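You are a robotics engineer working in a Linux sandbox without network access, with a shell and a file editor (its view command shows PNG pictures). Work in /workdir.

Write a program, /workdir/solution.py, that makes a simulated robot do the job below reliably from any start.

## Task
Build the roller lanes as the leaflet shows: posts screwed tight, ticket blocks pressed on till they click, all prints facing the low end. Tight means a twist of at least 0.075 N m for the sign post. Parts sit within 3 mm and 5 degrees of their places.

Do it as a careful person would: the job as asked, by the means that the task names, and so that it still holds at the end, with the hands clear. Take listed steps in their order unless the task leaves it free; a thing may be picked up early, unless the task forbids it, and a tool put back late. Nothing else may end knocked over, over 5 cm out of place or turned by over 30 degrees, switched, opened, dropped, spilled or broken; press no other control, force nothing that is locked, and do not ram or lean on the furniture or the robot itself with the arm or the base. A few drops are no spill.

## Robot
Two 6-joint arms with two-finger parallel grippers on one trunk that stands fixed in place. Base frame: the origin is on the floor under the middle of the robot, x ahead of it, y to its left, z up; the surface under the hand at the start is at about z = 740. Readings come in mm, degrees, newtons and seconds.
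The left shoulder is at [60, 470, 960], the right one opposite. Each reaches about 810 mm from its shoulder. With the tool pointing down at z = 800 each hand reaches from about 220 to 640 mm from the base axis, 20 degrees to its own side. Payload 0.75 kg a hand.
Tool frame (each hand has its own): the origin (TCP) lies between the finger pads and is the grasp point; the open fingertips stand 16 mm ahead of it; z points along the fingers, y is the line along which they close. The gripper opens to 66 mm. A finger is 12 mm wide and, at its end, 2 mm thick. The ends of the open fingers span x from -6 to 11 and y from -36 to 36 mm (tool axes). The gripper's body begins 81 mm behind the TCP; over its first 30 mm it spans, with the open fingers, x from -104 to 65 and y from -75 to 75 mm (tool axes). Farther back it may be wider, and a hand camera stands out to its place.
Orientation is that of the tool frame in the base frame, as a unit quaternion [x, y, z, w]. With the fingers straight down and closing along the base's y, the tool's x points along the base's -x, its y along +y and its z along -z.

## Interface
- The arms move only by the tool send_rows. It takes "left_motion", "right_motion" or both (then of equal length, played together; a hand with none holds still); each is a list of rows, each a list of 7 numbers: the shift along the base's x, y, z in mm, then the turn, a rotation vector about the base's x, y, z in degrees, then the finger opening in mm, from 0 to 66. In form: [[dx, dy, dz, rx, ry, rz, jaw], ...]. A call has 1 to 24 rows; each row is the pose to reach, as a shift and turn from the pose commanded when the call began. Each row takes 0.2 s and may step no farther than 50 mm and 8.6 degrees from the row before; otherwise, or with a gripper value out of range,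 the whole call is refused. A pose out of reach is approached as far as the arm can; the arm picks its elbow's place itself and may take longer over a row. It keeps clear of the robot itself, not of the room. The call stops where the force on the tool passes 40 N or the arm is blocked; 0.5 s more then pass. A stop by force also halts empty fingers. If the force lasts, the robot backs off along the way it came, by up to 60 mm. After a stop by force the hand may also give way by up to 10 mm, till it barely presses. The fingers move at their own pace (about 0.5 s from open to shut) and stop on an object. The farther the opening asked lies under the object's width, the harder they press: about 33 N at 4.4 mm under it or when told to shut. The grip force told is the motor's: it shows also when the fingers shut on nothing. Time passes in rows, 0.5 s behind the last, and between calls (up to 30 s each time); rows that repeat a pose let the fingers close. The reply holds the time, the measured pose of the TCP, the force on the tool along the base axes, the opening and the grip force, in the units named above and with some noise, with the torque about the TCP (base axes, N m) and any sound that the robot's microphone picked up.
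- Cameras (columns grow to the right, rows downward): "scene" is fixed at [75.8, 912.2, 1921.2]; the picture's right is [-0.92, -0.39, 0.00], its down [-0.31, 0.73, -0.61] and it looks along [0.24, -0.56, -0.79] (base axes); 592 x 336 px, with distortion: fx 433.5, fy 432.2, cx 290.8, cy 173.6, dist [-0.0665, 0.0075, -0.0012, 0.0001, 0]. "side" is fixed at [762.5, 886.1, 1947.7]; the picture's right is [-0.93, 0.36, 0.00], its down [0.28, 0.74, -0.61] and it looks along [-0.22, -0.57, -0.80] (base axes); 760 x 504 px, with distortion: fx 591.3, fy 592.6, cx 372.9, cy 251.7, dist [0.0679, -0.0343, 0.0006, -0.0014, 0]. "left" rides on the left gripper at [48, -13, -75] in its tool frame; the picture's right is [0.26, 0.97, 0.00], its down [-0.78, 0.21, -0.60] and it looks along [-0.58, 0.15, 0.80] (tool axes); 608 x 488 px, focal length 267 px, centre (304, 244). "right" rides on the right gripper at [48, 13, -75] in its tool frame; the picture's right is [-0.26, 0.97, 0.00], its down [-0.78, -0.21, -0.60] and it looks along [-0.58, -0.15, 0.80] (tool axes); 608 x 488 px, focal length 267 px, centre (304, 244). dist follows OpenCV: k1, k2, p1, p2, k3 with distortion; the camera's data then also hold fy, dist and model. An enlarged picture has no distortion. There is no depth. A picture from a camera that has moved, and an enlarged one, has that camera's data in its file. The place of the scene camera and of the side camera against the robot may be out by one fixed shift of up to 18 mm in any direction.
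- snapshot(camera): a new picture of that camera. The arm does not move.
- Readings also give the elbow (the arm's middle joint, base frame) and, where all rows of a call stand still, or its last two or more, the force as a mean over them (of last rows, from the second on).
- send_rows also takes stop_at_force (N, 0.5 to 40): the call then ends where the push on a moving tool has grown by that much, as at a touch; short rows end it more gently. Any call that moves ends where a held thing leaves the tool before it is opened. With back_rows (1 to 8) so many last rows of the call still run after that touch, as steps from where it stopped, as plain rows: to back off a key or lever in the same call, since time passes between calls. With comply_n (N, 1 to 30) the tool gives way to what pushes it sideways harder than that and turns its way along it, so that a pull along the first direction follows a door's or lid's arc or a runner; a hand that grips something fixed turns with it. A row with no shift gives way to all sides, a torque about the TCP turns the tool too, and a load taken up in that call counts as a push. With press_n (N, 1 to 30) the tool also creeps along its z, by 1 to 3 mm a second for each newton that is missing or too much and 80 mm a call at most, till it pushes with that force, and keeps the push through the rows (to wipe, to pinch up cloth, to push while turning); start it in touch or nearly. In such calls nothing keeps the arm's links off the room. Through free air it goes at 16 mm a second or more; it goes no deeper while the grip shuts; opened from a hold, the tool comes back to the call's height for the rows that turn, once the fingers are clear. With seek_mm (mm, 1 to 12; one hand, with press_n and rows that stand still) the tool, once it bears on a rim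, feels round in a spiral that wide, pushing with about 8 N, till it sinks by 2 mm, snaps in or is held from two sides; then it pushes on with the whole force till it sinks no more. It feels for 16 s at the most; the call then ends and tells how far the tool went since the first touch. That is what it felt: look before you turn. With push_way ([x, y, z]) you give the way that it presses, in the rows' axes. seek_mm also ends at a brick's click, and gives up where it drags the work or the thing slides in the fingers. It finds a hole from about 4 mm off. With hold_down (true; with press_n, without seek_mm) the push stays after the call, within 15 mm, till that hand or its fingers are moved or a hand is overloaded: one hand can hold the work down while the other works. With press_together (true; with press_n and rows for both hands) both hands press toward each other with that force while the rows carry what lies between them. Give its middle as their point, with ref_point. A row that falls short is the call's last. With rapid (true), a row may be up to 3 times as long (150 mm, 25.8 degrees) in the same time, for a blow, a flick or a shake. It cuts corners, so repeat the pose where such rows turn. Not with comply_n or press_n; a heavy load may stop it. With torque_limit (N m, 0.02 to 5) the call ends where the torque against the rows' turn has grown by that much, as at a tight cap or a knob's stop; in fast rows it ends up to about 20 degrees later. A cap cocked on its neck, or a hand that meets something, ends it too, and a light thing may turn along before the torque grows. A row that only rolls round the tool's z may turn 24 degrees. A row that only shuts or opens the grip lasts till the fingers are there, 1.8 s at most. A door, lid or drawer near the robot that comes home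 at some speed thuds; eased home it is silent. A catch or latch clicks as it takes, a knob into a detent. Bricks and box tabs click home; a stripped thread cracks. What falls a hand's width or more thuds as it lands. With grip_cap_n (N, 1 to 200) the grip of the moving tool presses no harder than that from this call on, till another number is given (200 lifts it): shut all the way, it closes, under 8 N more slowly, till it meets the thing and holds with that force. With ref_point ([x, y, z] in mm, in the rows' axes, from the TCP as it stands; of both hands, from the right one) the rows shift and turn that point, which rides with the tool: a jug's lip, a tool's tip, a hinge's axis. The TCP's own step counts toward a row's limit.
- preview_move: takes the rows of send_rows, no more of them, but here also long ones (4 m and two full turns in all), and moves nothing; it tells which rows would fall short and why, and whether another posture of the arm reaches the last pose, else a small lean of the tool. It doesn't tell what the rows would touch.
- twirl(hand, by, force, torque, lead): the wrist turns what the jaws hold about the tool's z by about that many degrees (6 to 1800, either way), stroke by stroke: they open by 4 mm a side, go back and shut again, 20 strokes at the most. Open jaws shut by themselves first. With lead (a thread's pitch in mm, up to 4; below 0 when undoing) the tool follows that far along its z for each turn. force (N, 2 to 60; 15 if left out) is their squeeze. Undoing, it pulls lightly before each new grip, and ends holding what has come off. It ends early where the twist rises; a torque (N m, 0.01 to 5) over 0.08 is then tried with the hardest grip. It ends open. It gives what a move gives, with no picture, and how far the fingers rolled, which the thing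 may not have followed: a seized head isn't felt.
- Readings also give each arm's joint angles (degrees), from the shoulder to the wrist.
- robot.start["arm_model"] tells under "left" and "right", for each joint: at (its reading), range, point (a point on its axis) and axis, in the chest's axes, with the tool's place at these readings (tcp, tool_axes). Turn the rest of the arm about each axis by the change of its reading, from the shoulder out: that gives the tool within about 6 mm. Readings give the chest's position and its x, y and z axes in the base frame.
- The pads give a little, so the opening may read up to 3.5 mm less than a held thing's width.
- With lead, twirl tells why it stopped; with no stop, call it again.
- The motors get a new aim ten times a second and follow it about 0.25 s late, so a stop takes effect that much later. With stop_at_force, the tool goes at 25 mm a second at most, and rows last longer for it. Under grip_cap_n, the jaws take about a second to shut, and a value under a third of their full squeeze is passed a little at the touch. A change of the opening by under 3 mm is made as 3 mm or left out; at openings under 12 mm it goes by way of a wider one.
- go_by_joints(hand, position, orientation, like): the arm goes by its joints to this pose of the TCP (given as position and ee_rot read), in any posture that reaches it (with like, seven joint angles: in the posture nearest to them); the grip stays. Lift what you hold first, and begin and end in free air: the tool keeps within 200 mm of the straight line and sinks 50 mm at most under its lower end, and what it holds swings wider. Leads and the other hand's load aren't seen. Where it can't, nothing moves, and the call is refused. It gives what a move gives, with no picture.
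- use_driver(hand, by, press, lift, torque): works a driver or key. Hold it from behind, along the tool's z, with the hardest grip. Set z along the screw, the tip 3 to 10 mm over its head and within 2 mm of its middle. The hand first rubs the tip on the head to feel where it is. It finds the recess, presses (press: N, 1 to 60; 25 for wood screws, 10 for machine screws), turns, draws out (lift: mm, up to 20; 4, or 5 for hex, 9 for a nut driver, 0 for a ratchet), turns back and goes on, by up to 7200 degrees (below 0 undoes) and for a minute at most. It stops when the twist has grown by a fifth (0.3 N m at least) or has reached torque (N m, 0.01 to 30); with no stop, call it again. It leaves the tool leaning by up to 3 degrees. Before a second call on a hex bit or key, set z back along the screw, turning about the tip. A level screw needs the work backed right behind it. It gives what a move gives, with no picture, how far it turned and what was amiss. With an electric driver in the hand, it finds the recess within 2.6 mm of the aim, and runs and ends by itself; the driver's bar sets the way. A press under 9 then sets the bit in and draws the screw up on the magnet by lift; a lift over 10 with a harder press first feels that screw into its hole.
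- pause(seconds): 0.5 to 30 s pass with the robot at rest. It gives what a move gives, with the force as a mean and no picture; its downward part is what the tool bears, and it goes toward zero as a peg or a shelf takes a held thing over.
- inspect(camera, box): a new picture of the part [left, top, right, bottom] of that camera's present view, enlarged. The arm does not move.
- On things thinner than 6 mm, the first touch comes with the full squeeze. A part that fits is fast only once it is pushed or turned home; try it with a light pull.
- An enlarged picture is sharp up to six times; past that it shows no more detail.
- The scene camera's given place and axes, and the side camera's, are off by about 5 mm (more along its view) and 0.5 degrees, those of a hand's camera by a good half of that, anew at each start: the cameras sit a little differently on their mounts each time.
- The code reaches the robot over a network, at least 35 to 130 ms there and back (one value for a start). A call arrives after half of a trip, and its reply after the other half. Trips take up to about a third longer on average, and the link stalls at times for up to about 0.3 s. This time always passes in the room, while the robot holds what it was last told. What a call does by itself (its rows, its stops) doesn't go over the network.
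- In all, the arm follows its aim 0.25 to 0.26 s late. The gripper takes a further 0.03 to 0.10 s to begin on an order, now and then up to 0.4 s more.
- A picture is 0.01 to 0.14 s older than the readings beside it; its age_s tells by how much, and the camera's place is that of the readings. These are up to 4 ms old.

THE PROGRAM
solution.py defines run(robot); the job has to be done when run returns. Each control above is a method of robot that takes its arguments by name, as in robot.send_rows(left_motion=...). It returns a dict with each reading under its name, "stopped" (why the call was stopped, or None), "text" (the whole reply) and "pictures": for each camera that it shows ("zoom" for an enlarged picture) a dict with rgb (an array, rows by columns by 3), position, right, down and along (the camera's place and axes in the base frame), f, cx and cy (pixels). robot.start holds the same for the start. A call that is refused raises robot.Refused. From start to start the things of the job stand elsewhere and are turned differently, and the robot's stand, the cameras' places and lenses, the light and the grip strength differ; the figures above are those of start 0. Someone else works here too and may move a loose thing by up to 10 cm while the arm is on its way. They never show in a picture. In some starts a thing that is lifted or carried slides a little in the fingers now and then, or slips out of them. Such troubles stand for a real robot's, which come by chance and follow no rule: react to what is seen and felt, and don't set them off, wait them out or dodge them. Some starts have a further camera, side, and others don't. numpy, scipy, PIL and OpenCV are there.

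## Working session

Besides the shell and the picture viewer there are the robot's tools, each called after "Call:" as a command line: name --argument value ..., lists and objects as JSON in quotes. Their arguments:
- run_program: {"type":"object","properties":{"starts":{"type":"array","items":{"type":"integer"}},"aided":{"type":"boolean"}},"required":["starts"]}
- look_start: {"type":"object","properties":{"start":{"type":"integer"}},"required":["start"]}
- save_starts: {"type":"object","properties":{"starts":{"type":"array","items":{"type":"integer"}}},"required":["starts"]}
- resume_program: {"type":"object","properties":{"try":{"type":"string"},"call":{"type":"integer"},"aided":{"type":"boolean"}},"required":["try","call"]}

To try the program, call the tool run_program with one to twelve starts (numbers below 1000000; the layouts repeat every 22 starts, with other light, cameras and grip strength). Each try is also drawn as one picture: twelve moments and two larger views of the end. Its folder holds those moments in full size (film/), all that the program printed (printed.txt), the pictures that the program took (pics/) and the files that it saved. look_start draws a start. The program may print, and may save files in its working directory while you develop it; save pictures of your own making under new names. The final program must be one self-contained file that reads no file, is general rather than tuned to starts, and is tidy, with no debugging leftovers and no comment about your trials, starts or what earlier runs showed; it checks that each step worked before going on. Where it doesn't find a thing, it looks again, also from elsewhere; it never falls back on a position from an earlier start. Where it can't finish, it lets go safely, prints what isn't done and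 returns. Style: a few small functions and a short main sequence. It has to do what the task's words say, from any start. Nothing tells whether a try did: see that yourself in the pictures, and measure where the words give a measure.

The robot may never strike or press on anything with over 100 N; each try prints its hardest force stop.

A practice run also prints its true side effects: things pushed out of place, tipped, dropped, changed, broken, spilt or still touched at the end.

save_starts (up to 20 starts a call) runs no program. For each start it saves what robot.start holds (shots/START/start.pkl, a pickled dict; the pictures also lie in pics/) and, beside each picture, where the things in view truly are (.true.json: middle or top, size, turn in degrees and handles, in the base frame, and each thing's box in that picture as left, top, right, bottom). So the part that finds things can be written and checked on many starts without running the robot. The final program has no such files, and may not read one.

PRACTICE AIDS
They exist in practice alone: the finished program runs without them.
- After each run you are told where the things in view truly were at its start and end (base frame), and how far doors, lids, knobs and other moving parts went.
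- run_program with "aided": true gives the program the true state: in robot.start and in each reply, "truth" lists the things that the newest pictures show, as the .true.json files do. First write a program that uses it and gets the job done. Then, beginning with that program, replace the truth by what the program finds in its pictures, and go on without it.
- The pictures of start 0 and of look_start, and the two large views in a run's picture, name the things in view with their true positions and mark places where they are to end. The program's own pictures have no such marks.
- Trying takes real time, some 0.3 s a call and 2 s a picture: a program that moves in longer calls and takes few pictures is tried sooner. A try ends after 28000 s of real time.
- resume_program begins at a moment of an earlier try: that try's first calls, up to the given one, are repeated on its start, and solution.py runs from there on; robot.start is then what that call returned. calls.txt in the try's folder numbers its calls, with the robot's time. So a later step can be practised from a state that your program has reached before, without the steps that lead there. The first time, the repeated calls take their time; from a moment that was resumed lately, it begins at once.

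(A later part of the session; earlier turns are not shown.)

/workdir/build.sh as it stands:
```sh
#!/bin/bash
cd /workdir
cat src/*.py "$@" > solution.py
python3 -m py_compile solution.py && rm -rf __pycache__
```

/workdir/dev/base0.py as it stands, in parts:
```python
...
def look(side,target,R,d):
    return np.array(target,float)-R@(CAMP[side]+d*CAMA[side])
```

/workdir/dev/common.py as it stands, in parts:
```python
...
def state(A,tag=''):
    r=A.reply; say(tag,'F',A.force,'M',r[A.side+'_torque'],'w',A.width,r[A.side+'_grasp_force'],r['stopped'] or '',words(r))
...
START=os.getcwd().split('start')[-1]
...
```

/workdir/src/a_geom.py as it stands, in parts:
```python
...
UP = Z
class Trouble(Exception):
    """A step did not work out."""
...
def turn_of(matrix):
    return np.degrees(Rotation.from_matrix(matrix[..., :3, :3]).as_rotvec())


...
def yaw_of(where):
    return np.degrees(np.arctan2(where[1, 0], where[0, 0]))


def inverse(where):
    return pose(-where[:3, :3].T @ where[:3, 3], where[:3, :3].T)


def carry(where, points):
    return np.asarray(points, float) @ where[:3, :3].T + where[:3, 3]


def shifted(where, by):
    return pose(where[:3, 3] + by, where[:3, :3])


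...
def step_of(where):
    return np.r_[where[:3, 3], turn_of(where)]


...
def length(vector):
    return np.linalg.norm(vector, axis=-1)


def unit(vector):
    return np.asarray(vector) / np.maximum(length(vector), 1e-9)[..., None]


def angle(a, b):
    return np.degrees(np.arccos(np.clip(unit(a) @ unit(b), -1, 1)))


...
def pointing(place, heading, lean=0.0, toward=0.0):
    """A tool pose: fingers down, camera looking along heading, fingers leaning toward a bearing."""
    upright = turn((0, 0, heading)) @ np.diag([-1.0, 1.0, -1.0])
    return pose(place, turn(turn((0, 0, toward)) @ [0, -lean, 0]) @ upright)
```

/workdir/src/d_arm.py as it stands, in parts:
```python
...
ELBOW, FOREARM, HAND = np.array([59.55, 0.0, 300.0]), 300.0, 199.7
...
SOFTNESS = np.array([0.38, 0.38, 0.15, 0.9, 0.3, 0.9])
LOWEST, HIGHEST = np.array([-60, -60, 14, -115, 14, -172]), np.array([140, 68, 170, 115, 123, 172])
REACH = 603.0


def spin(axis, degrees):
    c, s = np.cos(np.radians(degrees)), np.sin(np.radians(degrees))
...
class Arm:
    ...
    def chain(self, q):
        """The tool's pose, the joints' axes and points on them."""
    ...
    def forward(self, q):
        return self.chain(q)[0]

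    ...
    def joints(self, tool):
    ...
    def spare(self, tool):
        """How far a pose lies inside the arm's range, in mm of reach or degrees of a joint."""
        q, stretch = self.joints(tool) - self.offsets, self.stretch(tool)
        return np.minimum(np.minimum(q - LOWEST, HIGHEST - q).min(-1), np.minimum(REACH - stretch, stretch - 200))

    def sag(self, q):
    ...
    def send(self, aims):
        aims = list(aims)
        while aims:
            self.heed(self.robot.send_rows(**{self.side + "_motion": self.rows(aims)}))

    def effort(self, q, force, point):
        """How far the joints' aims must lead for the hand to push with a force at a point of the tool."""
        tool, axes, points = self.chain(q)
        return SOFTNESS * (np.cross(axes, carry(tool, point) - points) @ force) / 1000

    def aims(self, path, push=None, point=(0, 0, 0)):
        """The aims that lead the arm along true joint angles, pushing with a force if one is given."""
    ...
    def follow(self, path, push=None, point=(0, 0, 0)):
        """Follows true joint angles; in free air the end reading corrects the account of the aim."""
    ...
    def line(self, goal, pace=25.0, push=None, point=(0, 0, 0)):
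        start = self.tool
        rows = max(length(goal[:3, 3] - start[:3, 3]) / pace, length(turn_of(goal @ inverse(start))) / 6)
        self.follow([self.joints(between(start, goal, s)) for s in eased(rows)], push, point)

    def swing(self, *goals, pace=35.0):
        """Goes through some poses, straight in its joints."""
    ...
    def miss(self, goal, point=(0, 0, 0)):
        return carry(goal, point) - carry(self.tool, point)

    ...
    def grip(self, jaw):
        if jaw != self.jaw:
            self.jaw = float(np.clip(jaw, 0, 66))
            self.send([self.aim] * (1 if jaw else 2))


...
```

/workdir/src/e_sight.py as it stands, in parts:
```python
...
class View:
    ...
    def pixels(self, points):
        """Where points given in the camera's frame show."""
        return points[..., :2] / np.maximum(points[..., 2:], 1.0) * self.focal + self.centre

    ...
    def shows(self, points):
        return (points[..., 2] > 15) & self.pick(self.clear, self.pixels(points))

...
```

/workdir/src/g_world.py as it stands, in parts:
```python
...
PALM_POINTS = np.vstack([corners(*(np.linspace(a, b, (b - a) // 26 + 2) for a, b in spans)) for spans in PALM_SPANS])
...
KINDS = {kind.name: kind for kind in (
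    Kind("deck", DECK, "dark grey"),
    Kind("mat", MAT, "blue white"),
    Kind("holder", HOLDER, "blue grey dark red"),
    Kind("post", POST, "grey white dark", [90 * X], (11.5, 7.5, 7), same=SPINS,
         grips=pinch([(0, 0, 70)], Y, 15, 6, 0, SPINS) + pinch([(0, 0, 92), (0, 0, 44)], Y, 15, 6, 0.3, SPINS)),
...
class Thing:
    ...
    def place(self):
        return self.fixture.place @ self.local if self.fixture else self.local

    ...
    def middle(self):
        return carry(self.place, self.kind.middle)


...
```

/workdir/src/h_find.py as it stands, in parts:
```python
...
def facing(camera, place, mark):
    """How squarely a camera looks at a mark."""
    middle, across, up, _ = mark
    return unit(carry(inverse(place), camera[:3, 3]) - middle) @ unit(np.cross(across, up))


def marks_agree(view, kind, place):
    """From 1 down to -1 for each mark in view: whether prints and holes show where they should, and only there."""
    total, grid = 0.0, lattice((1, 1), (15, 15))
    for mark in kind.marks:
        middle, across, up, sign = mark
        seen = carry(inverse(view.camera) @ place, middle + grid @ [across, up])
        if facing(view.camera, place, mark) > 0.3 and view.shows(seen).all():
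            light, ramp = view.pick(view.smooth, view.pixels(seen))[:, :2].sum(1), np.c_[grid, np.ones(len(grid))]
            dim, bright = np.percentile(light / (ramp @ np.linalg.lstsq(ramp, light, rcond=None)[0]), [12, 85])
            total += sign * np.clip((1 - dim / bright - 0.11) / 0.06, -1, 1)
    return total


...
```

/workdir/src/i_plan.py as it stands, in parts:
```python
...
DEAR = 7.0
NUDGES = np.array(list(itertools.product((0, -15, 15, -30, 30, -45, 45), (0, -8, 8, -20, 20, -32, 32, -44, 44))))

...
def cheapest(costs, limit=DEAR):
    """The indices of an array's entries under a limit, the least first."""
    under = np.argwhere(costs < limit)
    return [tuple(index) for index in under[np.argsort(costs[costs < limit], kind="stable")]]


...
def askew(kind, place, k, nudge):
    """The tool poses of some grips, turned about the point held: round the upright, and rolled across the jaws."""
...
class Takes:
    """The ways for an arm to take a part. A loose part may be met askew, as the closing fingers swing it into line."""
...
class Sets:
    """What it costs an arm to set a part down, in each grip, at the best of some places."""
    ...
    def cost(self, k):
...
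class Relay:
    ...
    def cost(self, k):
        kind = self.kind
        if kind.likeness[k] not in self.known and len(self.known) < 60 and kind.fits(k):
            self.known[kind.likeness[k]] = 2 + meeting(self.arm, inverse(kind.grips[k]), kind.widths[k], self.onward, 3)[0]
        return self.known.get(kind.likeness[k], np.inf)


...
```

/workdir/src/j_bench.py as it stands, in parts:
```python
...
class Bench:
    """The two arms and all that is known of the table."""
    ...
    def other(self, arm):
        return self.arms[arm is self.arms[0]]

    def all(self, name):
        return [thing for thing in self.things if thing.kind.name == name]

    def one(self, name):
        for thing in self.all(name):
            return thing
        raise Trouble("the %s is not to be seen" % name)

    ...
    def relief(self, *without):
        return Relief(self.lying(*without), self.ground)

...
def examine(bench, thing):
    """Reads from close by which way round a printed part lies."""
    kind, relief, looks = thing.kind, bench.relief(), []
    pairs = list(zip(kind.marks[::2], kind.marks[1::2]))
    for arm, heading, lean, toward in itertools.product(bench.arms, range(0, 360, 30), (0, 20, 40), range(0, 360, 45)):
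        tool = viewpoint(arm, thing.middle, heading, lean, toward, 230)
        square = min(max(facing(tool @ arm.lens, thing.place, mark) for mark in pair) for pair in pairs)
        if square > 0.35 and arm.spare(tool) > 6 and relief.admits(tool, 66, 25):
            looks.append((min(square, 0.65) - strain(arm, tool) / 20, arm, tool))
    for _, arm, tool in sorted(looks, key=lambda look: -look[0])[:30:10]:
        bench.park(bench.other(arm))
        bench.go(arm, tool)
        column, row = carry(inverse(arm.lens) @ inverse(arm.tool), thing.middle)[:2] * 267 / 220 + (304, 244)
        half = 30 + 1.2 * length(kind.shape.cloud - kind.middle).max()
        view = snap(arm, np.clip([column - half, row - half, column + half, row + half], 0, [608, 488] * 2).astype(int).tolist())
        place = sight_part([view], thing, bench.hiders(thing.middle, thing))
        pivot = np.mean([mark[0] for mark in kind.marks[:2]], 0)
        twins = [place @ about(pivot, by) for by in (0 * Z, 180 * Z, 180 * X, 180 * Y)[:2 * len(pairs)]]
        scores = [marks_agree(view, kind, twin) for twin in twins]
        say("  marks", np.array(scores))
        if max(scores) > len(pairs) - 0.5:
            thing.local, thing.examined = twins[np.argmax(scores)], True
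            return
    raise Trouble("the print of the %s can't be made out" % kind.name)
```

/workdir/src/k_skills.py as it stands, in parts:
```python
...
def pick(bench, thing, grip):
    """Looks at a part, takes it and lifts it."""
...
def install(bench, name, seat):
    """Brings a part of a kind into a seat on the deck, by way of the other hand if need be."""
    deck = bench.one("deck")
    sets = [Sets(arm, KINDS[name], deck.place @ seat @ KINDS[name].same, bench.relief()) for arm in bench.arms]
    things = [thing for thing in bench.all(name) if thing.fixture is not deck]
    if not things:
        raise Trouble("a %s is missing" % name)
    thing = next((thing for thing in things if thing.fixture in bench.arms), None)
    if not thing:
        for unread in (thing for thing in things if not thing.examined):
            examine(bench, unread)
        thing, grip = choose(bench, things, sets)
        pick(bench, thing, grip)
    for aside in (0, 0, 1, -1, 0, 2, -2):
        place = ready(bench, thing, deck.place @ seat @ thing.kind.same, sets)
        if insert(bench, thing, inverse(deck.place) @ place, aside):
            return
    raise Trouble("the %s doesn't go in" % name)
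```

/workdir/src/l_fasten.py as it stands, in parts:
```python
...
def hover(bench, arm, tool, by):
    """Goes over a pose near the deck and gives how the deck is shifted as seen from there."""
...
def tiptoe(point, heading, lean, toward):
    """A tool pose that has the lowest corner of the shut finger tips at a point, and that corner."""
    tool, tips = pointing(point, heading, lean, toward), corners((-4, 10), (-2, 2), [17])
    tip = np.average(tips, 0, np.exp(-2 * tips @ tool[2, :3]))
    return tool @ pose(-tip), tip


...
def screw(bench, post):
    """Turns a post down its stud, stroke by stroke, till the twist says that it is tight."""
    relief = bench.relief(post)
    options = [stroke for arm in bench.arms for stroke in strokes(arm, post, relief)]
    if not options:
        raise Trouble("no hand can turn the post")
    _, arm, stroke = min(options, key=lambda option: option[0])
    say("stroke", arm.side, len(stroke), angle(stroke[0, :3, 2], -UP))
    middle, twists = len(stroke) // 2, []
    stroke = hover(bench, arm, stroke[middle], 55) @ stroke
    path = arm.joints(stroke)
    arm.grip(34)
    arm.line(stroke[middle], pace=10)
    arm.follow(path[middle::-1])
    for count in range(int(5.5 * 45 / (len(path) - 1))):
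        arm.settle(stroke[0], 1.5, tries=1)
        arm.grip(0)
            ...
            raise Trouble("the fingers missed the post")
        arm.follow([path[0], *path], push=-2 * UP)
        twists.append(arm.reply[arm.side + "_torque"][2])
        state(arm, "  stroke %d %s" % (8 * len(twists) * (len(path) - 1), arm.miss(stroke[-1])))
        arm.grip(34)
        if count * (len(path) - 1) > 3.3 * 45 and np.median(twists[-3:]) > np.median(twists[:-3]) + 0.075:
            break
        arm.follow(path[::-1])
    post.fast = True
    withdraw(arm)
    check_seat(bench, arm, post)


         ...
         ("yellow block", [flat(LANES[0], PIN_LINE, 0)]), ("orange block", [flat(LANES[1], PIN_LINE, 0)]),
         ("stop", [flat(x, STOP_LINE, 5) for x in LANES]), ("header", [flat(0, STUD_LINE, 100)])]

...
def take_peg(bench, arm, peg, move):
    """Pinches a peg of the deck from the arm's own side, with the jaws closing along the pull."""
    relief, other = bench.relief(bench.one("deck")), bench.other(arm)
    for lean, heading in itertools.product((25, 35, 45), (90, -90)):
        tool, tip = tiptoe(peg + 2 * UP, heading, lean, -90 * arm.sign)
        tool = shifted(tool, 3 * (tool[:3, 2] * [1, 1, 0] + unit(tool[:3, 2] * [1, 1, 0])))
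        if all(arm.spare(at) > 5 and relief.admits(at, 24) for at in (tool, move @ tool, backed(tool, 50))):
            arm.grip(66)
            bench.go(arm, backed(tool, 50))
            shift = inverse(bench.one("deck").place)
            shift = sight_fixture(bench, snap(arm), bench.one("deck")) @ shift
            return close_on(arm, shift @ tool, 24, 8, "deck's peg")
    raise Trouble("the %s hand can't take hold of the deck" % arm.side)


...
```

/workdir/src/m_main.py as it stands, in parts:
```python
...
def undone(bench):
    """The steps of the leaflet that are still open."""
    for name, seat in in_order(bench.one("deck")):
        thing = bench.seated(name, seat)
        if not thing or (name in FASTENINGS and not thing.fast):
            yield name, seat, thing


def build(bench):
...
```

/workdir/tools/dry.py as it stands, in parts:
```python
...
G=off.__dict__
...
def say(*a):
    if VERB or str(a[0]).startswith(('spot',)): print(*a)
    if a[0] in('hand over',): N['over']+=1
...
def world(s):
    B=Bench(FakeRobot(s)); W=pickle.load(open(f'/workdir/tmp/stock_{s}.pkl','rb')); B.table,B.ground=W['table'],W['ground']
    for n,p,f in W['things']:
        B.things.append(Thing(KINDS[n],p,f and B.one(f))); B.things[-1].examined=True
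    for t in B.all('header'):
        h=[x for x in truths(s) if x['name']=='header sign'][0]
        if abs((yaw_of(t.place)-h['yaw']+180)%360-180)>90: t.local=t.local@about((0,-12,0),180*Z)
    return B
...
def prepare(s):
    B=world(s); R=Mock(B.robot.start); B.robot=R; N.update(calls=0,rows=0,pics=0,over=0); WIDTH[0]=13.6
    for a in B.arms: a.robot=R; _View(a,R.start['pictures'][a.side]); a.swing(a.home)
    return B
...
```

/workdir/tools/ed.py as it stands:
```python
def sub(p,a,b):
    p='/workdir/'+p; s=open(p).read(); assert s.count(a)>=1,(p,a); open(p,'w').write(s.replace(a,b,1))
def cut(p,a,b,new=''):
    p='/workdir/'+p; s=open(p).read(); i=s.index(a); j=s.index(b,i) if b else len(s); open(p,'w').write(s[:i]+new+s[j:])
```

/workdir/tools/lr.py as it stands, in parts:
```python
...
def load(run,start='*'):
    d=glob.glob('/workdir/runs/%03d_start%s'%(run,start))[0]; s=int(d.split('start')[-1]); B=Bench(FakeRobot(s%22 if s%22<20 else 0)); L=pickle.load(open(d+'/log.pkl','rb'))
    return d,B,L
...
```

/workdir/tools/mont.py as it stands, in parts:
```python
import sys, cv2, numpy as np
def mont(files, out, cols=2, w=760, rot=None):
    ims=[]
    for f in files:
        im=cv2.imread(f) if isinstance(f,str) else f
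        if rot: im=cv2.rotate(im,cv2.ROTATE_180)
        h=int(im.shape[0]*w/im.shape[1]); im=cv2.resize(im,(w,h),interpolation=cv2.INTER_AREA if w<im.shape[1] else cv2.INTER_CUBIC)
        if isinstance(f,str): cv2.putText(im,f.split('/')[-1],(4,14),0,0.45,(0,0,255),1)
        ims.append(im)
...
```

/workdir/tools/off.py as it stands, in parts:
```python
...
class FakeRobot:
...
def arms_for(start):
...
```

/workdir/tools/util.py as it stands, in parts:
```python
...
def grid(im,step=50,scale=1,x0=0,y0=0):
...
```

View /workdir/tmp/m.jpg

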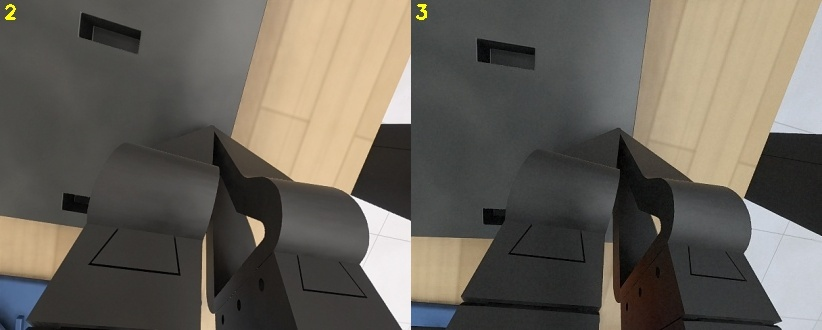

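```bash
cd /workdir && cat > dev/e16.py <<'EOF'
def main(robot):
    B=Bench(robot); rng=np.random.default_rng(int(START)); R=[]
    A=B.arms[int(START)%2]
    for a in B.arms: a.swing(a.home)
    while len(R)<500:
        t=pointing((rng.uniform(200,400),A.sign*rng.uniform(-280,200),rng.uniform(750,1080)),rng.uniform(0,360),rng.uniform(0,72),rng.uniform(0,360))
        if A.spare(t)<3 or (t@[0,0,-HAND,1])[0]>330 or A.sign*(t@[0,0,-HAND,1])[1]>260: continue
        s=A.forward(A.aim); q=[A.aim+(A.joints(t)-A.aim)*k for k in (.34,.67,1)]
        rows=[np.r_[r[:3,3]-s[:3,3],turn_of(r@inverse(s)),66].tolist() for r in map(A.forward,q)]
        try: txt=robot.preview_move(**{A.side+'_motion':rows})['text']
        except robot.Refused as e: txt='REFUSED '+str(e)
        R.append((A.side,t,txt))
    pickle.dump(R,open('probe.pkl','wb'))
EOF
./build.sh dev/common.py dev/e16.py
```

```text
(no output)
```

Call:
run_program --starts '[0,1]' --aided true

```text
start 0: the program ran to its end; ended at 57 s after 502 calls; force stops 0; side effects: none; picture: runs/030_start0/film.png
truly, at the start (base frame, mm): lane deck middle [496.0, 57.0, 756.0], turned 3.0 degrees; side rail middle [378.0, -150.0, 778.0], turned -82.0 degrees; side rail middle [384.0, -200.0, 778.0], turned -82.0 degrees; side rail middle [391.0, -249.0, 778.0], turned -82.0 degrees; roller middle [449.0, 361.0, 758.0], turned 100.0 degrees; roller middle [371.0, 379.0, 757.0], turned -94.0 degrees; roller middle [292.0, 271.0, 754.0], turned -159.0 degrees; roller middle [558.0, 278.0, 751.0], turned -99.0 degrees; roller middle [315.0, 132.0, 751.0], turned 27.0 degrees; roller middle [303.0, 34.0, 751.0], turned -51.0 degrees; roller middle [485.0, 506.0, 751.0], turned 159.0 degrees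; roller middle [498.0, 278.0, 757.0], turned -90.0 degrees; front stop middle [318.0, -345.0, 774.0], turned -82.0 degrees; front stop middle [368.0, -338.0, 774.0], turned -82.0 degrees; header sign middle [720.0, -166.0, 765.0], turned 127.0 degrees; sign post middle [439.0, -304.0, 815.0], turned -82.0 degrees
truly, at the end (base frame, mm): lane deck middle [496.0, 57.0, 756.0], turned 3.0 degrees; side rail middle [378.0, -150.0, 778.0], turned -82.0 degrees; side rail middle [384.0, -200.0, 778.0], turned -82.0 degrees; side rail middle [391.0, -249.0, 778.0], turned -82.0 degrees; roller middle [449.0, 361.0, 758.0], turned 100.0 degrees; roller middle [371.0, 379.0, 757.0], turned -94.0 degrees; roller middle [292.0, 271.0, 754.0], turned -159.0 degrees; roller middle [558.0, 278.0, 751.0], turned -99.0 degrees; roller middle [315.0, 132.0, 751.0], turned 27.0 degrees; roller middle [303.0, 34.0, 751.0], turned -51.0 degrees; roller middle [485.0, 506.0, 751.0], turned 159.0 degrees; roller middle [498.0, 278.0, 757.0], turned -90.0 degrees; front stop middle [318.0, -345.0, 774.0], turned -82.0 degrees; front stop middle [368.0, -338.0, 774.0], turned -82.0 degrees; header sign middle [720.0, -166.0, 765.0], turned 127.0 degrees; sign post middle [439.0, -304.0, 815.0], turned -82.0 degrees

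start 1: the program ran to its end; ended at 30 s after 502 calls; force stops 0; side effects: none; picture: runs/030_start1/film.png
truly, at the start (base frame, mm): lane deck middle [421.0, -153.0, 756.0], turned 91.0 degrees; side rail middle [501.0, -361.0, 778.0], turned -110.0 degrees; side rail middle [484.0, -408.0, 778.0], turned -110.0 degrees; side rail middle [467.0, -455.0, 778.0], turned -110.0 degrees; roller middle [273.0, 90.0, 751.0], turned -88.0 degrees; roller middle [587.0, 121.0, 751.0], turned -64.0 degrees; roller middle [515.0, 252.0, 757.0], turned 95.0 degrees; roller middle [378.0, -6.0, 751.0], turned -2.0 degrees; roller middle [324.0, 295.0, 754.0], turned 82.0 degrees; roller middle [388.0, 148.0, 757.0], turned -54.0 degrees; roller middle [388.0, 299.0, 754.0], turned 76.0 degrees; roller middle [498.0, 78.0, 757.0], turned -90.0 degrees; front stop middle [359.0, -506.0, 774.0], turned -110.0 degrees; front stop middle [406.0, -523.0, 774.0], turned -110.0 degrees; header sign middle [655.0, -511.0, 765.0], turned -92.0 degrees; sign post middle [485.0, -525.0, 815.0], turned -110.0 degrees
truly, at the end (base frame, mm): lane deck middle [421.0, -153.0, 756.0], turned 91.0 degrees; side rail middle [501.0, -361.0, 778.0], turned -110.0 degrees; side rail middle [484.0, -408.0, 778.0], turned -110.0 degrees; side rail middle [467.0, -455.0, 778.0], turned -110.0 degrees; roller middle [273.0, 90.0, 751.0], turned -88.0 degrees; roller middle [587.0, 121.0, 751.0], turned -64.0 degrees; roller middle [515.0, 252.0, 757.0], turned 95.0 degrees; roller middle [378.0, -6.0, 751.0], turned -2.0 degrees; roller middle [324.0, 295.0, 754.0], turned 82.0 degrees; roller middle [388.0, 148.0, 757.0], turned -54.0 degrees; roller middle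 [388.0, 299.0, 754.0], turned 76.0 degrees; roller middle [498.0, 78.0, 757.0], turned -90.0 degrees; front stop middle [359.0, -506.0, 774.0], turned -110.0 degrees; front stop middle [406.0, -523.0, 774.0], turned -110.0 degrees; header sign middle [655.0, -511.0, 765.0], turned -92.0 degrees; sign post middle [485.0, -525.0, 815.0], turned -110.0 degrees
```

```bash
cd /workdir && ./build.sh dev/common.py && cd tools && cat > t45.py <<'EOF'
from off import *
import re,collections
A=arms_for(0); R=sum((pickle.load(open(f'/workdir/runs/030_start{s}/probe.pkl','rb')) for s in (0,1)),[])
c=collections.Counter(re.sub(r'[-0-9.]+','N',' '.join(l for l in t.split('\n') if not l.startswith(('left_','right_','chest','clock','truth'))))[:170] for _,_,t in R)
for k,v in c.most_common(8): print(v,k)
rows=[]
for side,t,txt in R:
    a=A[side]; bad='row 3' in txt and 'body' in txt or 'rows 2, 3' in txt and 'body' in txt
    q=a.joints(t); _,_,P=a.chain(q); e,w=P[2],P[3]
    pts=np.vstack([np.linspace(e,w,12),np.linspace(w,t[:3,3],8)]); r=length(pts[:,:2]); k=r.argmin()
    rp=length(carry(t,PALM_POINTS)[:,:2]).min()
    rows.append((bad,r.min(),*pts[k]*[1,a.sign,1],rp,*w*[1,a.sign,1]))
rows=np.array(rows); pickle.dump(rows,open('../tmp/probe.pkl','wb')); b=rows[:,0]>0; print(b.sum())
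for lo in range(100,330,15):
    m=(rows[:,1]>=lo)&(rows[:,1]<lo+15); print(lo,m.sum(),(m&b).sum(), 'z bad',np.sort(rows[m&b,4]).round()[[0,-1]] if (m&b).any() else '', 'z ok',np.sort(rows[m&~b,4]).round()[[0,-1]] if (m&~b).any() else '')
EOF
python3 t45.py
```

```text
748 every row is in reach
82 left hand would fall short: row N (row N: joint N at its end (N is at the shoulder); short by N mm and N degrees; another posture of the arm reaches the last pose)
60 right hand would fall short: row N (row N: joint N at its end (N is at the shoulder); short by N mm and N degrees; another posture of the arm reaches the last pose)
24 left hand would fall short: row N (row N: the arm would meet the robot's body; short by N mm and N degrees; no clear posture reaches the last pose from here; it does with
16 right hand would fall short: row N (row N: the arm would meet the robot's body; short by N mm and N degrees; no clear posture reaches the last pose from here; it does wit
14 right hand would fall short: row N (row N: the arm would meet the robot's body; short by N mm and N degrees; no clear posture reaches the last pose from here)
13 left hand would fall short: row N (row N: the arm would meet the robot's body; short by N mm and N degrees; no clear posture reaches the last pose from here)
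7 left hand would fall short: row N (row N: the arm is stretched; short by N mm and N degrees; another posture of the arm reaches the last pose)
68
100 11 1 z bad [978. 978.] z ok [1048. 1223.]
115 21 5 z bad [ 971. 1029.] z ok [ 979. 1226.]
130 27 6 z bad [ 868. 1011.] z ok [ 898. 1195.]
145 39 7 z bad [ 842. 1033.] z ok [ 897. 1212.]
160 59 13 z bad [ 890. 1023.] z ok [ 923. 1233.]
175 49 5 z bad [ 931. 1045.] z ok [ 911. 1238.]
190 64 4 z bad [ 958. 1036.] z ok [ 826. 1257.]
205 95 8 z bad [ 754. 1000.] z ok [ 825. 1255.]
220 102 6 z bad [884. 994.] z ok [ 752. 1229.]
235 98 2 z bad [751. 959.] z ok [ 754. 1251.]
250 93 0 z bad  z ok [ 755. 1252.]
265 95 4 z bad [783. 969.] z ok [ 790. 1257.]
280 66 0 z bad  z ok [ 764. 1261.]
295 53 0 z bad  z ok [ 758. 1268.]
310 40 0 z bad  z ok [ 768. 1265.]
325 18 0 z bad  z ok [ 774. 1184.]
```

```bash
cd /workdir/tools && cat > t46.py <<'EOF'
from off import *
import re,collections
from scipy.optimize import differential_evolution
A=arms_for(0); R=sum((pickle.load(open(f'/workdir/runs/030_start{s}/probe.pkl','rb')) for s in (0,1)),[])
print(collections.Counter(m for _,_,t in R for m in re.findall(r'row 3: (joint \d at its end)',t)))
J=[(s,A[s].joints(t).round(),re.search(r'row 3: (joint \d)[^;]*;([^;]*)',x).groups()) for s,t,x in R if re.search(r'row 3: joint',x)]
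for j in J[:8]: print(j)
D=[(s,t,"row 3: the arm would meet" in x) for s,t,x in R if "row 3: the arm would meet" in x or 'every row' in x]
T=np.array([t for _,t,_ in D]); b=np.array([x for *_,x in D]); print(len(b),b.sum())
P=np.array([carry(t,PALM_POINTS) for t in T])
def f(v,pr=False):
    x0,hy,z1=v
    d=length(np.maximum(np.stack([P[...,0]-x0,abs(P[...,1])-hy,P[...,2]-z1],-1),0)).min(1)
    lim=np.sort(d[b])[-1]
    if pr: print(v,lim,np.sort(d[b])[-8:],(d[~b]<lim).sum())
    return (d[~b]<lim).sum()
r=differential_evolution(f,[(-100,200),(0,250),(700,1100)],seed=0,maxiter=40); f(r.x,True)
# simple: wrist / tcp only
for back in (0,60,100,140,200):
    Q=(T@[0,0,-back,1])[:,None,:3]; P=Q; r=differential_evolution(f,[(-100,200),(0,250),(700,1100)],seed=0,maxiter=30); print(back,end=' '); f(r.x,True)
EOF
python3 t46.py
```

```text
Counter({'joint 6 at its end': 155, 'joint 5 at its end': 1})
('left', array([ 73.,   3., 128., -60.,  50., -92.]), ('joint 6', ' short by 32.0 mm and 57.0 degrees'))
('left', array([  68.,   41.,   78.,  -62.,   85., -119.]), ('joint 6', ' short by 48.0 mm and 71.0 degrees'))
('left', array([ 87.,  27., 100., -53.,  95., -82.]), ('joint 6', ' short by 56.0 mm and 99.0 degrees'))
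('left', array([  62.,   23.,   89.,  -17.,   78., -122.]), ('joint 6', ' short by 34.0 mm and 61.0 degrees'))
('left', array([  70.,   25.,   65.,   -4.,  111., -148.]), ('joint 6', ' short by 21.0 mm and 36.0 degrees'))
('left', array([  75.,   25.,   86.,  -44.,   62., -128.]), ('joint 6', ' short by 34.0 mm and 44.0 degrees'))
('left', array([  63.,   11.,   93.,    9.,   70., -145.]), ('joint 6', ' short by 21.0 mm and 36.0 degrees'))
('left', array([  69.,   27.,   96.,    5.,   45., -156.]), ('joint 6', ' short by 17.0 mm and 23.0 degrees'))
816 68
[182.39 212.69 962.14] 0.0 [0. 0. 0. 0. 0. 0. 0. 0.] 0
0 [197.38 104.7  704.84] 181.8362936543655 [149.82 157.67 161.25 165.62 167.25 177.81 181.62 181.84] 196
60 [129.84  80.76 738.57] 195.36963316359518 [171.54 171.93 173.62 176.3  184.06 186.83 195.35 195.37] 89
100 [ 53.05 129.76 708.84] 267.66169087741844 [247.14 247.89 248.32 248.32 252.17 265.66 267.05 267.66] 46
140 [136.48 113.32 848.  ] 135.7625104901967 [117.   117.84 117.95 118.53 118.6  124.37 135.06 135.76] 48
200 [108.59 131.01 864.24] 179.21632264683817 [154.47 159.14 160.69 166.59 167.95 171.89 178.82 179.22] 77
```

```bash
cd /workdir/tools && cat > t46.py <<'EOF'
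from off import *
import re,collections
from scipy.optimize import differential_evolution
A=arms_for(0); R=sum((pickle.load(open(f'/workdir/runs/030_start{s}/probe.pkl','rb')) for s in (0,1)),[])
D=[(s,t,"row 3: the arm would meet" in x) for s,t,x in R if "row 3: the arm would meet" in x or 'every row' in x]
T=np.array([t for _,t,_ in D]); b=np.array([x for *_,x in D])
def fit(P,name):
    def f(v,pr=False):
        x0,hy,z1=v
        d=length(np.maximum(np.stack([P[...,0]-x0,abs(P[...,1])-hy,P[...,2]-z1],-1),0)).min(1)
        lim=np.sort(d[b])[-1]
        if pr: print(name,v,lim,np.sort(d[b])[-8:],(d[~b]<=lim).sum())
        return (d[~b]<=lim).sum()
    r=differential_evolution(f,[(-100,200),(0,250),(700,1100)],seed=0,maxiter=30); f(r.x,True)
fit(np.array([carry(t,PALM_POINTS) for t in T]),'palm')
fit(np.array([carry(t,[(0,0,-100),(0,0,-200)]) for t in T]),'two')
fit(np.array([carry(t,[(-100,0,-100),(60,0,-90),(0,70,-95),(0,-70,-95),(0,0,-200)]) for t in T]),'five')
P=np.array([carry(t,PALM_POINTS) for t in T]); k=P[...,0].argmin(1); N=P[np.arange(len(P)),k]
im=np.full((520,1000,3),255,np.uint8)
for n,x in zip(N,b):
    c=(0,0,255) if x else (0,170,0)
    cv2.circle(im,(int(n[0]*1.2),int(1300-n[2])),3,c,-1); cv2.circle(im,(int(500+n[0]*1.2),int(abs(n[1])*1.2)),3,c,-1)
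cv2.imwrite('../tmp/m.jpg',im)
EOF
python3 t46.py
```

```text
palm [ 39.71 131.55 785.2 ] 139.47097709250207 [129.85 130.82 132.09 132.48 132.71 135.4  139.12 139.47] 36
two [ 54.9  114.69 714.55] 262.99082651549315 [241.9  242.13 242.67 242.94 246.43 260.11 261.84 262.99] 48
five [-14.18 115.81 715.28] 246.52348033277624 [236.12 239.75 241.69 242.16 242.39 245.33 246.27 246.52] 37
```

```bash
cd /workdir/tools && python3 - <<'EOF'
from ed import *
sub('src/d_arm.py','REACH = 603.0\n','''REACH = 603.0
KNUCKLES = np.array([(-100, 0, -100, 1), (60, 0, -90, 1), (0, 70, -95, 1), (0, -70, -95, 1), (0, 0, -200, 1)])
TRUNK, TRUNK_GAP = np.array([-14, 116, 715]), 247
''')
sub('src/d_arm.py','''        """How far a pose lies inside the arm's range, in mm of reach or degrees of a joint."""
        q, stretch = self.joints(tool) - self.offsets, self.stretch(tool)
        return np.minimum(np.minimum(q - LOWEST, HIGHEST - q).min(-1), np.minimum(REACH - stretch, stretch - 200))
''','''        """How far a pose lies inside the arm's range and off the trunk, in mm or in degrees of a joint."""
        q, stretch = self.joints(tool) - self.offsets, self.stretch(tool)
        gap = length((abs(KNUCKLES @ np.swapaxes(tool, -1, -2))[..., :3] - TRUNK).clip(0)).min(-1) - TRUNK_GAP
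        return np.min([np.minimum(q - LOWEST, HIGHEST - q).min(-1), REACH - stretch, stretch - 200, gap], 0)
''')
sub('src/h_find.py','''        if facing(view.camera, place, mark) > 0.3 and view.shows(seen).all():
            light, ramp = view.pick(view.smooth, view.pixels(seen))[:, :2].sum(1), np.c_[grid, np.ones(len(grid))]
''','''        shown = view.shows(seen)
        if facing(view.camera, place, mark) > 0.3 and shown.mean() > 0.75:
            light = view.pick(view.smooth, view.pixels(seen[shown]))[:, :2].sum(1)
            ramp = np.c_[grid[shown], np.ones(len(light))]
''')
sub('src/j_bench.py','sorted(looks, key=lambda look: -look[0])[:30:10]','sorted(looks, key=lambda look: -look[0])[:40:min(len(looks) // 4 + 1, 10)]')
sub('src/l_fasten.py','STOP_LINE, 5)','STOP_LINE, 6)')
sub('src/k_skills.py','(0, 0, 1, -1, 0, 2, -2)','(0, 1, -1, 0, 2, -2, 0)')
sub('src/l_fasten.py','''        tool, tip = tiptoe(peg + 2 * UP, heading, lean, -90 * arm.sign)
        tool = shifted(tool, 3 * (tool[:3, 2] * [1, 1, 0] + unit(tool[:3, 2] * [1, 1, 0])))
''','''        tool, _ = tiptoe(peg + (0, 2 * arm.sign, 2), heading, lean, -90 * arm.sign)
''')
sub('src/l_fasten.py','''    relief, other = bench.relief(bench.one("deck")), bench.other(arm)
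''','''    relief = bench.relief(bench.one("deck"))
''')
cut('src/l_fasten.py','    middle, twists = len(stroke)','    post.fast = True','''    count, twists, lead = len(stroke), [], np.zeros(6)
    stroke = hover(bench, arm, stroke[count // 2], 55) @ stroke
    path, strokes_per_turn = arm.joints(stroke), 45 / (count - 1)
    arm.grip(34)
    arm.line(stroke[count // 2], pace=10)
    arm.follow(path[count // 2:])
    back, forth = np.reshape(arm.aims([*path[::-1], *path] * 2)[2 * count:], (2, count, 6))
    push = [arm.effort(q, -2 * UP, (0, 0, 0)) for q in path]
    for _ in range(round(9 * strokes_per_turn)):
        arm.send(back + lead)
        lead += 0.6 * (path[0] - arm.offsets - arm.read)
        start = arm.miss(stroke[0])
        if length(arm.miss(stroke[0]) * [1, 1, 0.4]) > 2:
            say("  empty", start)
            arm.send(forth + lead)
            continue
        arm.grip(0)
        arm.send(forth + lead + push)
        if not 11 < arm.width < 17 or length(arm.miss(stroke[-1])) > 9:
            raise Trouble("the fingers are not true on the post")
        twists.append(arm.reply[arm.side + "_torque"][2])
        state(arm, "  stroke %d %s %s" % (8 * len(twists) * (count - 1), start, arm.miss(stroke[-1])))
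        arm.grip(34)
        turns = len(twists) / strokes_per_turn
        if turns > 7 or turns > 3.6 and np.median(twists[-3:]) > np.median(twists[:round(2 * strokes_per_turn)]) + 0.07:
            post.fast = True
            break
''')
sub('src/l_fasten.py','''            break
    post.fast = True
''','''            break
''')
EOF
cat > t47.py <<'EOF'
from dry import *
import dry
for s in map(int,sys.argv[1:]):
    B=prepare(s)
    try: build(B); print(s,'OK')
    except Trouble as e:
        name,seat,_=next(undone(B)); print(s,e,name,'deck',step_of(B.one('deck').place)[[0,1,5]],'seat',seat[:3,3]); pickle.dump([(t.kind.name,t.place) for t in B.things],open('../tmp/fail_%d.pkl'%s,'wb'))
        sets=[Sets(a,KINDS[name],B.one('deck').place@seat@KINDS[name].same,B.relief()) for a in B.arms]
        for p in sets:
            ks=[k for k, in cheapest(p.least)]; ok=[k for k in ks[:400] if p.cost(k)<DEAR]; print('   set',p.arm.side,len(ks),len(ok),min([p.least[k] for k in ok],default=None))
        for t in B.all(name):
            if t.fixture is B.one('deck'): continue
            print('  ',t.middle,step_of(t.place)[3:],'r',[round(length((t.middle-a.shoulder)[:2])) for a in B.arms])
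            for a in B.arms:
                T=Takes(a,t,B.relief(t),1); c=cheapest(T.costs,14); ok=[(n,k) for n,k in c[:600] if T.grip(n,k)]
                print('      take',a.side,len(c),len(ok),[(T.nudges[n].tolist(),round(T.costs[n,k],1),t.kind.points[k].tolist(),t.kind.widths[k],round(angle(askew(t.kind,t.place,k,T.nudges[n])[:3,2],-UP))) for n,k in ok[:2]])
EOF
(python3 t47.py 0 6 12 7 > ../tmp/a.txt 2>&1 & python3 t47.py 5 9 17 8 19 > ../tmp/b.txt 2>&1; wait); grep -v ^spot ../tmp/a.txt ../tmp/b.txt -h | cut -c1-200
```

```text
0 the header is out of reach header deck [463.3   62.85   3.17] seat [  0. 126. 100.]
   set left 109 81 0.16491402394604918
   set right 0 0 None
   [ 725.82 -156.18  765.75] [ -0.45   0.11 127.32] r [914, 736]
      take left 0 0 []
      take right 0 0 []
6 the header is out of reach header deck [460.66 -17.56 -85.18] seat [  0. 126. 100.]
   set left 21 17 2.5280408621118937
   set right 10 10 3.3690452231314154
   [ 705.65 -186.96  764.78] [ -0.15   0.13 121.81] r [921, 705]
      take left 0 0 []
      take right 107 0 []
12 the header is out of reach header deck [471.49  79.71 -80.92] seat [  0. 126. 100.]
   set left 50 30 1.0102311881960933
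   set right 0 0 None
   [ 737.57 -286.3   766.04] [-0.21  0.22 89.61] r [1015, 702]
      take left 0 0 []
      take right 184 3 [([-45, 8], np.float64(6.5), [-70, -12, 34], np.int64(4), 50), ([-45, -8], np.float64(6.5), [-70, -12, 34], np.int64(4), 50)]
7 the roller is out of reach roller deck [419.85 -55.92 -88.6 ] seat [-48. -60.  18.]
   set left 2880 336 0.36114440857602104
   set right 2880 384 0.32502159613556325
   [655.15 -88.82 750.79] [ -0.21   0.07 137.84] r [816, 707]
      take left 0 0 []
      take right 510 0 []
5 the yellow block is out of reach yellow block deck [419.95   8.9   88.07] seat [ -48. -127.    0.]
   set left 0 0 None
   set right 79 2 2.1945349249247084
   [639.96 200.34 749.76] [ 78.82 -52.19 -52.04] r [640, 886]
      take left 3200 178 [([0, 0], np.float64(1.4), [-18, 0, 16], np.int64(32), 30), ([0, 0], np.float64(1.4), [-18, 0, 16], np.int64(32), 30)]
      take right 0 0 []
9 the yellow block is out of reach yellow block deck [435.6   49.13 -89.33] seat [ -48. -127.    0.]
   set left 151 68 0.17649417272426912
   set right 60 22 0.6575400617461948
   [610.28  46.   749.16] [ 71.12 -66.78 -66.83] r [695, 754]
      take left 823 0 []
      take right 0 0 []
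17 the orange block is out of reach orange block deck [447.61 114.75 -93.04] seat [  48. -127.    0.]
   set left 150 73 0.19766420654986844
   set right 71 35 0.5607638195667036
   [652.15  47.36 749.39] [43.84 98.9  99.06] r [728, 786]
      take left 58 0 []
      take right 0 0 []
8 the roller can't be set down in this grip roller deck [433.15 -59.17 -90.  ] seat [48. 36. 28.]
   set left 1968 0 None
   set right 2880 400 0.32335376753085665
   [584.59 209.55 756.89] [ 0.34 -0.38 87.83] r [586, 858]
      take left 10037 354 [([0, 0], np.float64(0.7), [0, 0, 0], np.int64(22), 10), ([0, 0], np.float64(0.8), [0, 0, 0], np.int64(22), 10)]
      take right 0 0 []
   [439.96 530.54 751.  ] [ 0.  0. 90.] r [385, 1070]
      take left 25751 419 [([0, 0], np.float64(0.2), [0, 0, 0], np.int64(22), 0), ([0, 0], np.float64(0.2), [0, 0, 0], np.int64(22), 0)]
      take right 0 0 []
   [591.03 333.49 757.72] [  0.05   0.02 -92.62] r [548, 963]
      take left 13690 443 [([0, 0], np.float64(0.4), [0, 0, 0], np.int64(22), 0), ([0, 0], np.float64(0.4), [0, 0, 0], np.int64(22), 0)]
      take right 0 0 []
   [523.5  481.51 750.68] [   0.49    0.1  -162.02] r [464, 1058]
      take left 16335 350 [([0, 0], np.float64(0.2), [0, 0, 0], np.int64(22), 0), ([0, 0], np.float64(0.3), [0, 0, 0], np.int64(22), 10)]
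      take right 0 0 []
   [318.66 384.27 750.95] [ -0.05   0.04 100.21] r [273, 893]
      take left 26321 358 [([0, 0], np.float64(0.4), [0, 0, 0], np.int64(22), 10), ([0, 0], np.float64(0.4), [0, 0, 0], np.int64(22), 10)]
      take right 0 0 []
19 the roller can't be set down in this grip roller deck [ 492.68 -127.11  -86.44] seat [-48.  36.  28.]
   set left 1392 0 None
   set right 2880 400 0.5361639945897638
   [675.49 206.82 750.12] [ -0.37  -0.03 176.71] r [669, 915]
      take left 3536 185 [([0, 8], np.float64(1.8), [0, 0, 0], np.int64(22), 31), ([0, -8], np.float64(1.8), [0, 0, 0], np.int64(22), 31)]
      take right 0 0 []
   [457.5    8.57 750.73] [   0.01    0.02 -155.56] r [609, 622]
      take left 7690 48 [([0, 0], np.float64(1.4), [0, 0, 0], np.int64(22), 18), ([0, 0], np.float64(1.5), [0, 0, 0], np.int64(22), 18)]
      take right 6908 0 []
   [492.64 315.   753.98] [  -0.35   -0.24 -113.67] r [460, 896]
      take left 21420 330 [([0, 0], np.float64(0.2), [0, 0, 0], np.int64(22), 0), ([0, 0], np.float64(0.2), [0, 0, 0], np.int64(22), 0)]
      take right 0 0 []
   [686.03 135.32 750.66] [ -0.24   0.06 153.11] r [710, 871]
      take left 837 84 [([0, 0], np.float64(2.6), [22, 0, 0], np.int64(22), 40), ([0, -8], np.float64(3.0), [22, 0, 0], np.int64(22), 41)]
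      take right 0 0 []
   [440.12 410.52 751.  ] [ 0.  0. 90.] r [385, 959]
      take left 25757 419 [([0, 0], np.float64(0.2), [0, 0, 0], np.int64(22), 0), ([0, 0], np.float64(0.2), [0, 0, 0], np.int64(22), 0)]
      take right 0 0 []
```

```bash
cd /workdir/tools && python3 dry.py -v 8 2>&1 | grep -E "^plan|hand over|^insert|TROUBLE" | tail -5 | cut -c1-200; cat > t48.py <<'EOF'
from dry import *
B=prepare(0); t=B.one('header'); a=B.arms[1]; k=np.arange(len(t.kind.grips))
for n in ([0,44],[0,-44],[45,20],[45,-20],[-45,20],[-45,-20]):
    T=askew(t.kind,t.place,k,np.array(n)); ok=(angle(T[:,:3,2],-UP)<75)&(t.kind.widths==4); st=a.stretch(T); i=np.flatnonzero(ok)[np.argsort(st[ok])[:3]]
    print(n,st[i],angle(T[i,:3,2],-UP),a.joints(T[i[0]]),a.spare(T[i]))
print(LOWEST,HIGHEST)
EOF
python3 t48.py
```

```text
insert right 0.7
plan roller [538.75 335.94 757.82] 1.0 left [0 0] [   4.11    0.      8.92   -0.   -170.     -0.  ]
insert left 0.7
plan roller [486.66 339.21 757.69] 4.7 left [0 0] [  0.9    0.     9.78 177.27  -0.   -31.26]
8 TROUBLE the roller can't be set down in this grip [('build', 56), ('install', 209), ('ready', 190)] {'calls': 257, 'rows': 1444, 'pics': 42, 'over': 1} 14s
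[0, 44] [593.58 595.47 597.52] [45.04 44.08 45.04] [ 32.49  71.33  34.33 -13.88  30.46  98.53] [-3.33 -4.04 -5.31]
[0, -44] [593.86 594.8  597.51] [45.04 44.08 45.04] [ 32.97  71.52  34.07 -14.48  30.64 -80.62] [-3.52 -3.71 -5.36]
[45, 20] [587.43 587.53 589.61] [62.33 62.33 71.6 ] [ 38.83  73.46  39.56 -74.21  32.27 112.62] [-5.46 -5.48 -9.24]
[45, -20] [587.38 587.46 589.4 ] [62.33 62.33 62.33] [ 35.65  73.83  39.6  -74.8   29.35 -68.16] [-5.83 -5.88 -6.56]
[-45, 20] [612.89 615.56 616.14] [52.54 61.66 43.67] [21.77 84.73 11.23 45.42 51.07 91.17] [-16.73 -19.27 -14.48]
[-45, -20] [612.99 614.83 617.07] [52.54 61.66 43.67] [ 22.1   84.39  11.23  45.08  51.08 -88.22] [-16.39 -18.9  -14.2 ]
[ -60  -60   14 -115   14 -172] [140  68 170 115 123 172]
```

```bash
cd /workdir/tools && python3 -c "
from off import *
r=FakeRobot(0).start
for j in r['arm_model']['right']['joints'] if isinstance(r['arm_model']['right'],dict) and 'joints' in r['arm_model']['right'] else r['arm_model']['right']: print(j)
"; grep -l "joints allow" ../runs/029_start4/*.txt; grep -h "joints allow" ../runs/029_start4/calls.txt | head -2
```

```text
at
range
point
axis
slides
tcp
tool_axes
```

```bash
cd /workdir/tools && python3 -c "
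from off import *
r=FakeRobot(0).start
print(r['arm_model']['right']['range'])
from dry import *
for s in range(20):
    B=world(s); h=B.one('header'); a=B.arms[1]; d=(h.middle-a.shoulder)[:2]; b=np.degrees(np.arctan2(d[1],d[0]))
    print(s,h.middle.round(),'r',round(length(d)),'off radial',round(abs((yaw_of(h.place)-b+90)%180-90)),end=' | ')
"
```

```text
[[-175.0, 175.0], [-104.0, 70.0], [0.0, 0.0], [2.0, 178.0], [-175.0, 175.0], [-105.0, 126.0], [-175.0, 175.0]]
0 [ 726. -156.  766.] r 736 off radial 78 | 1 [ 663. -508.  764.] r 604 off radial 89 | 2 [ 396. -503.  766.] r 338 off radial 18 | 3 [ 660. -199.  765.] r 658 off radial 31 | 4 [694. -81. 766.] r 743 off radial 15 | 5 [ 535. -500.  766.] r 476 off radial 10 | 6 [ 706. -187.  765.] r 705 off radial 82 | 7 [ 603. -308.  765.] r 566 off radial 70 | 8 [ 720. -261.  766.] r 692 off radial 40 | 9 [689. -88. 766.] r 736 off radial 68 | 10 [ 646. -407.  765.] r 590 off radial 84 | 11 [ 324. -269.  766.] r 332 off radial 50 | 12 [ 738. -286.  766.] r 702 off radial 74 | 13 [ 677. -154.  765.] r 694 off radial 32 | 14 [ 686. -123.  764.] r 716 off radial 40 | 15 [ 608. -400.  765.] r 552 off radial 73 | 16 [ 719. -336.  766.] r 672 off radial 47 | 17 [ 755. -304.  766.] r 715 off radial 85 | 18 [ 718. -317.  766.] r 675 off radial 20 | 19 [ 565. -621.  765.] r 527 off radial 7 | 
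```

```bash
cd /workdir/tools && python3 - <<'EOF'
from ed import *
sub('src/d_arm.py','[140, 68, 170','[140, 71.5, 170')
sub('src/i_plan.py','(0, -15, 15, -30, 30, -45, 45)','(0, -15, 15, -30, 30, -45, 45, -58, 58)')
EOF
cat > t48.py <<'EOF'
from dry import *
import dry
_m=meeting
def meet(giver,hold,width,onward,tries=15):
    t=time.time(); r=_m(giver,hold,width,onward,tries)
    kind=onward.kind; takings=hold@kind.grips; splay=angle(takings[:,:3,2],Z); awk=np.where(splay>55,((splay-100)/60)**2,np.inf)
    if kind.name==sys.argv[2]: print('meet',giver.side,type(onward).__name__,tries,step_of(inverse(hold)).round(),'%.1f'%r[0],len(cheapest(awk+onward.least,14)),'%.1fs'%(time.time()-t))
    return r
G['meeting']=meet
B=prepare(int(sys.argv[1]))
try: build(B)
except Trouble as e: print(e)
EOF
python3 t48.py 8 roller | tail -8; python3 t48.py 5 "yellow block" | tail -12
```

```text
meet left Sets 3 [  4.   0.   9. 169.  -0. -62.] 2.2 2226 0.1s
meet left Sets 3 [ -8.   0.   6. 169.   0.  62.] 2.1 2220 0.1s
meet left Sets 15 [ 22.  -0.  13. 179.  -0. -16.] 1.6 2282 0.1s
meet left Sets 3 [  2.   0.  10.   0. 180.   0.] inf 2360 0.1s
meet left Sets 3 [   4.    0.    9.   -0. -170.   -0.] inf 2328 0.1s
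meet left Sets 3 [ -1.   0.  10. 179.  -0. -16.] inf 2328 0.1s
meet left Sets 3 [  1.   0.  10. 177.  -0. -31.] 2.2 2280 0.2s
meet left Sets 3 [   6.    0.    8.   -0. -160.   -0.] inf 2280 0.1s
meet left Sets 3 [-20.  15.  16.  90.  -0.  -0.] inf 65 0.0s
meet left Sets 3 [ -16.   15.   16.   -0.  127. -127.] inf 65 0.0s
meet left Sets 3 [   1.   15.   16.  -11.  122. -122.] inf 65 0.0s
meet left Sets 3 [12.  5. 16. 89. 16. 16.] inf 65 0.0s
meet left Sets 3 [-25.   9.  16. -45.  98. -98.] inf 44 0.0s
meet left Sets 3 [-22.   6.  16.  90.   8.   8.] inf 65 0.0s
meet left Sets 3 [-2. 15. 16. 90. -0. -0.] inf 65 0.0s
meet left Sets 3 [ -7.   9.  16. -45.  98. -98.] inf 44 0.0s
meet left Sets 3 [ -17.    7.   16.  -11.  122. -122.] inf 65 0.0s
meet left Sets 3 [  0.  14.  17.  84. -84.  59.] inf 58 0.0s
meet left Sets 3 [  0.   8.  17.  84. -84.  59.] inf 58 0.0s
the yellow block is out of reach
```

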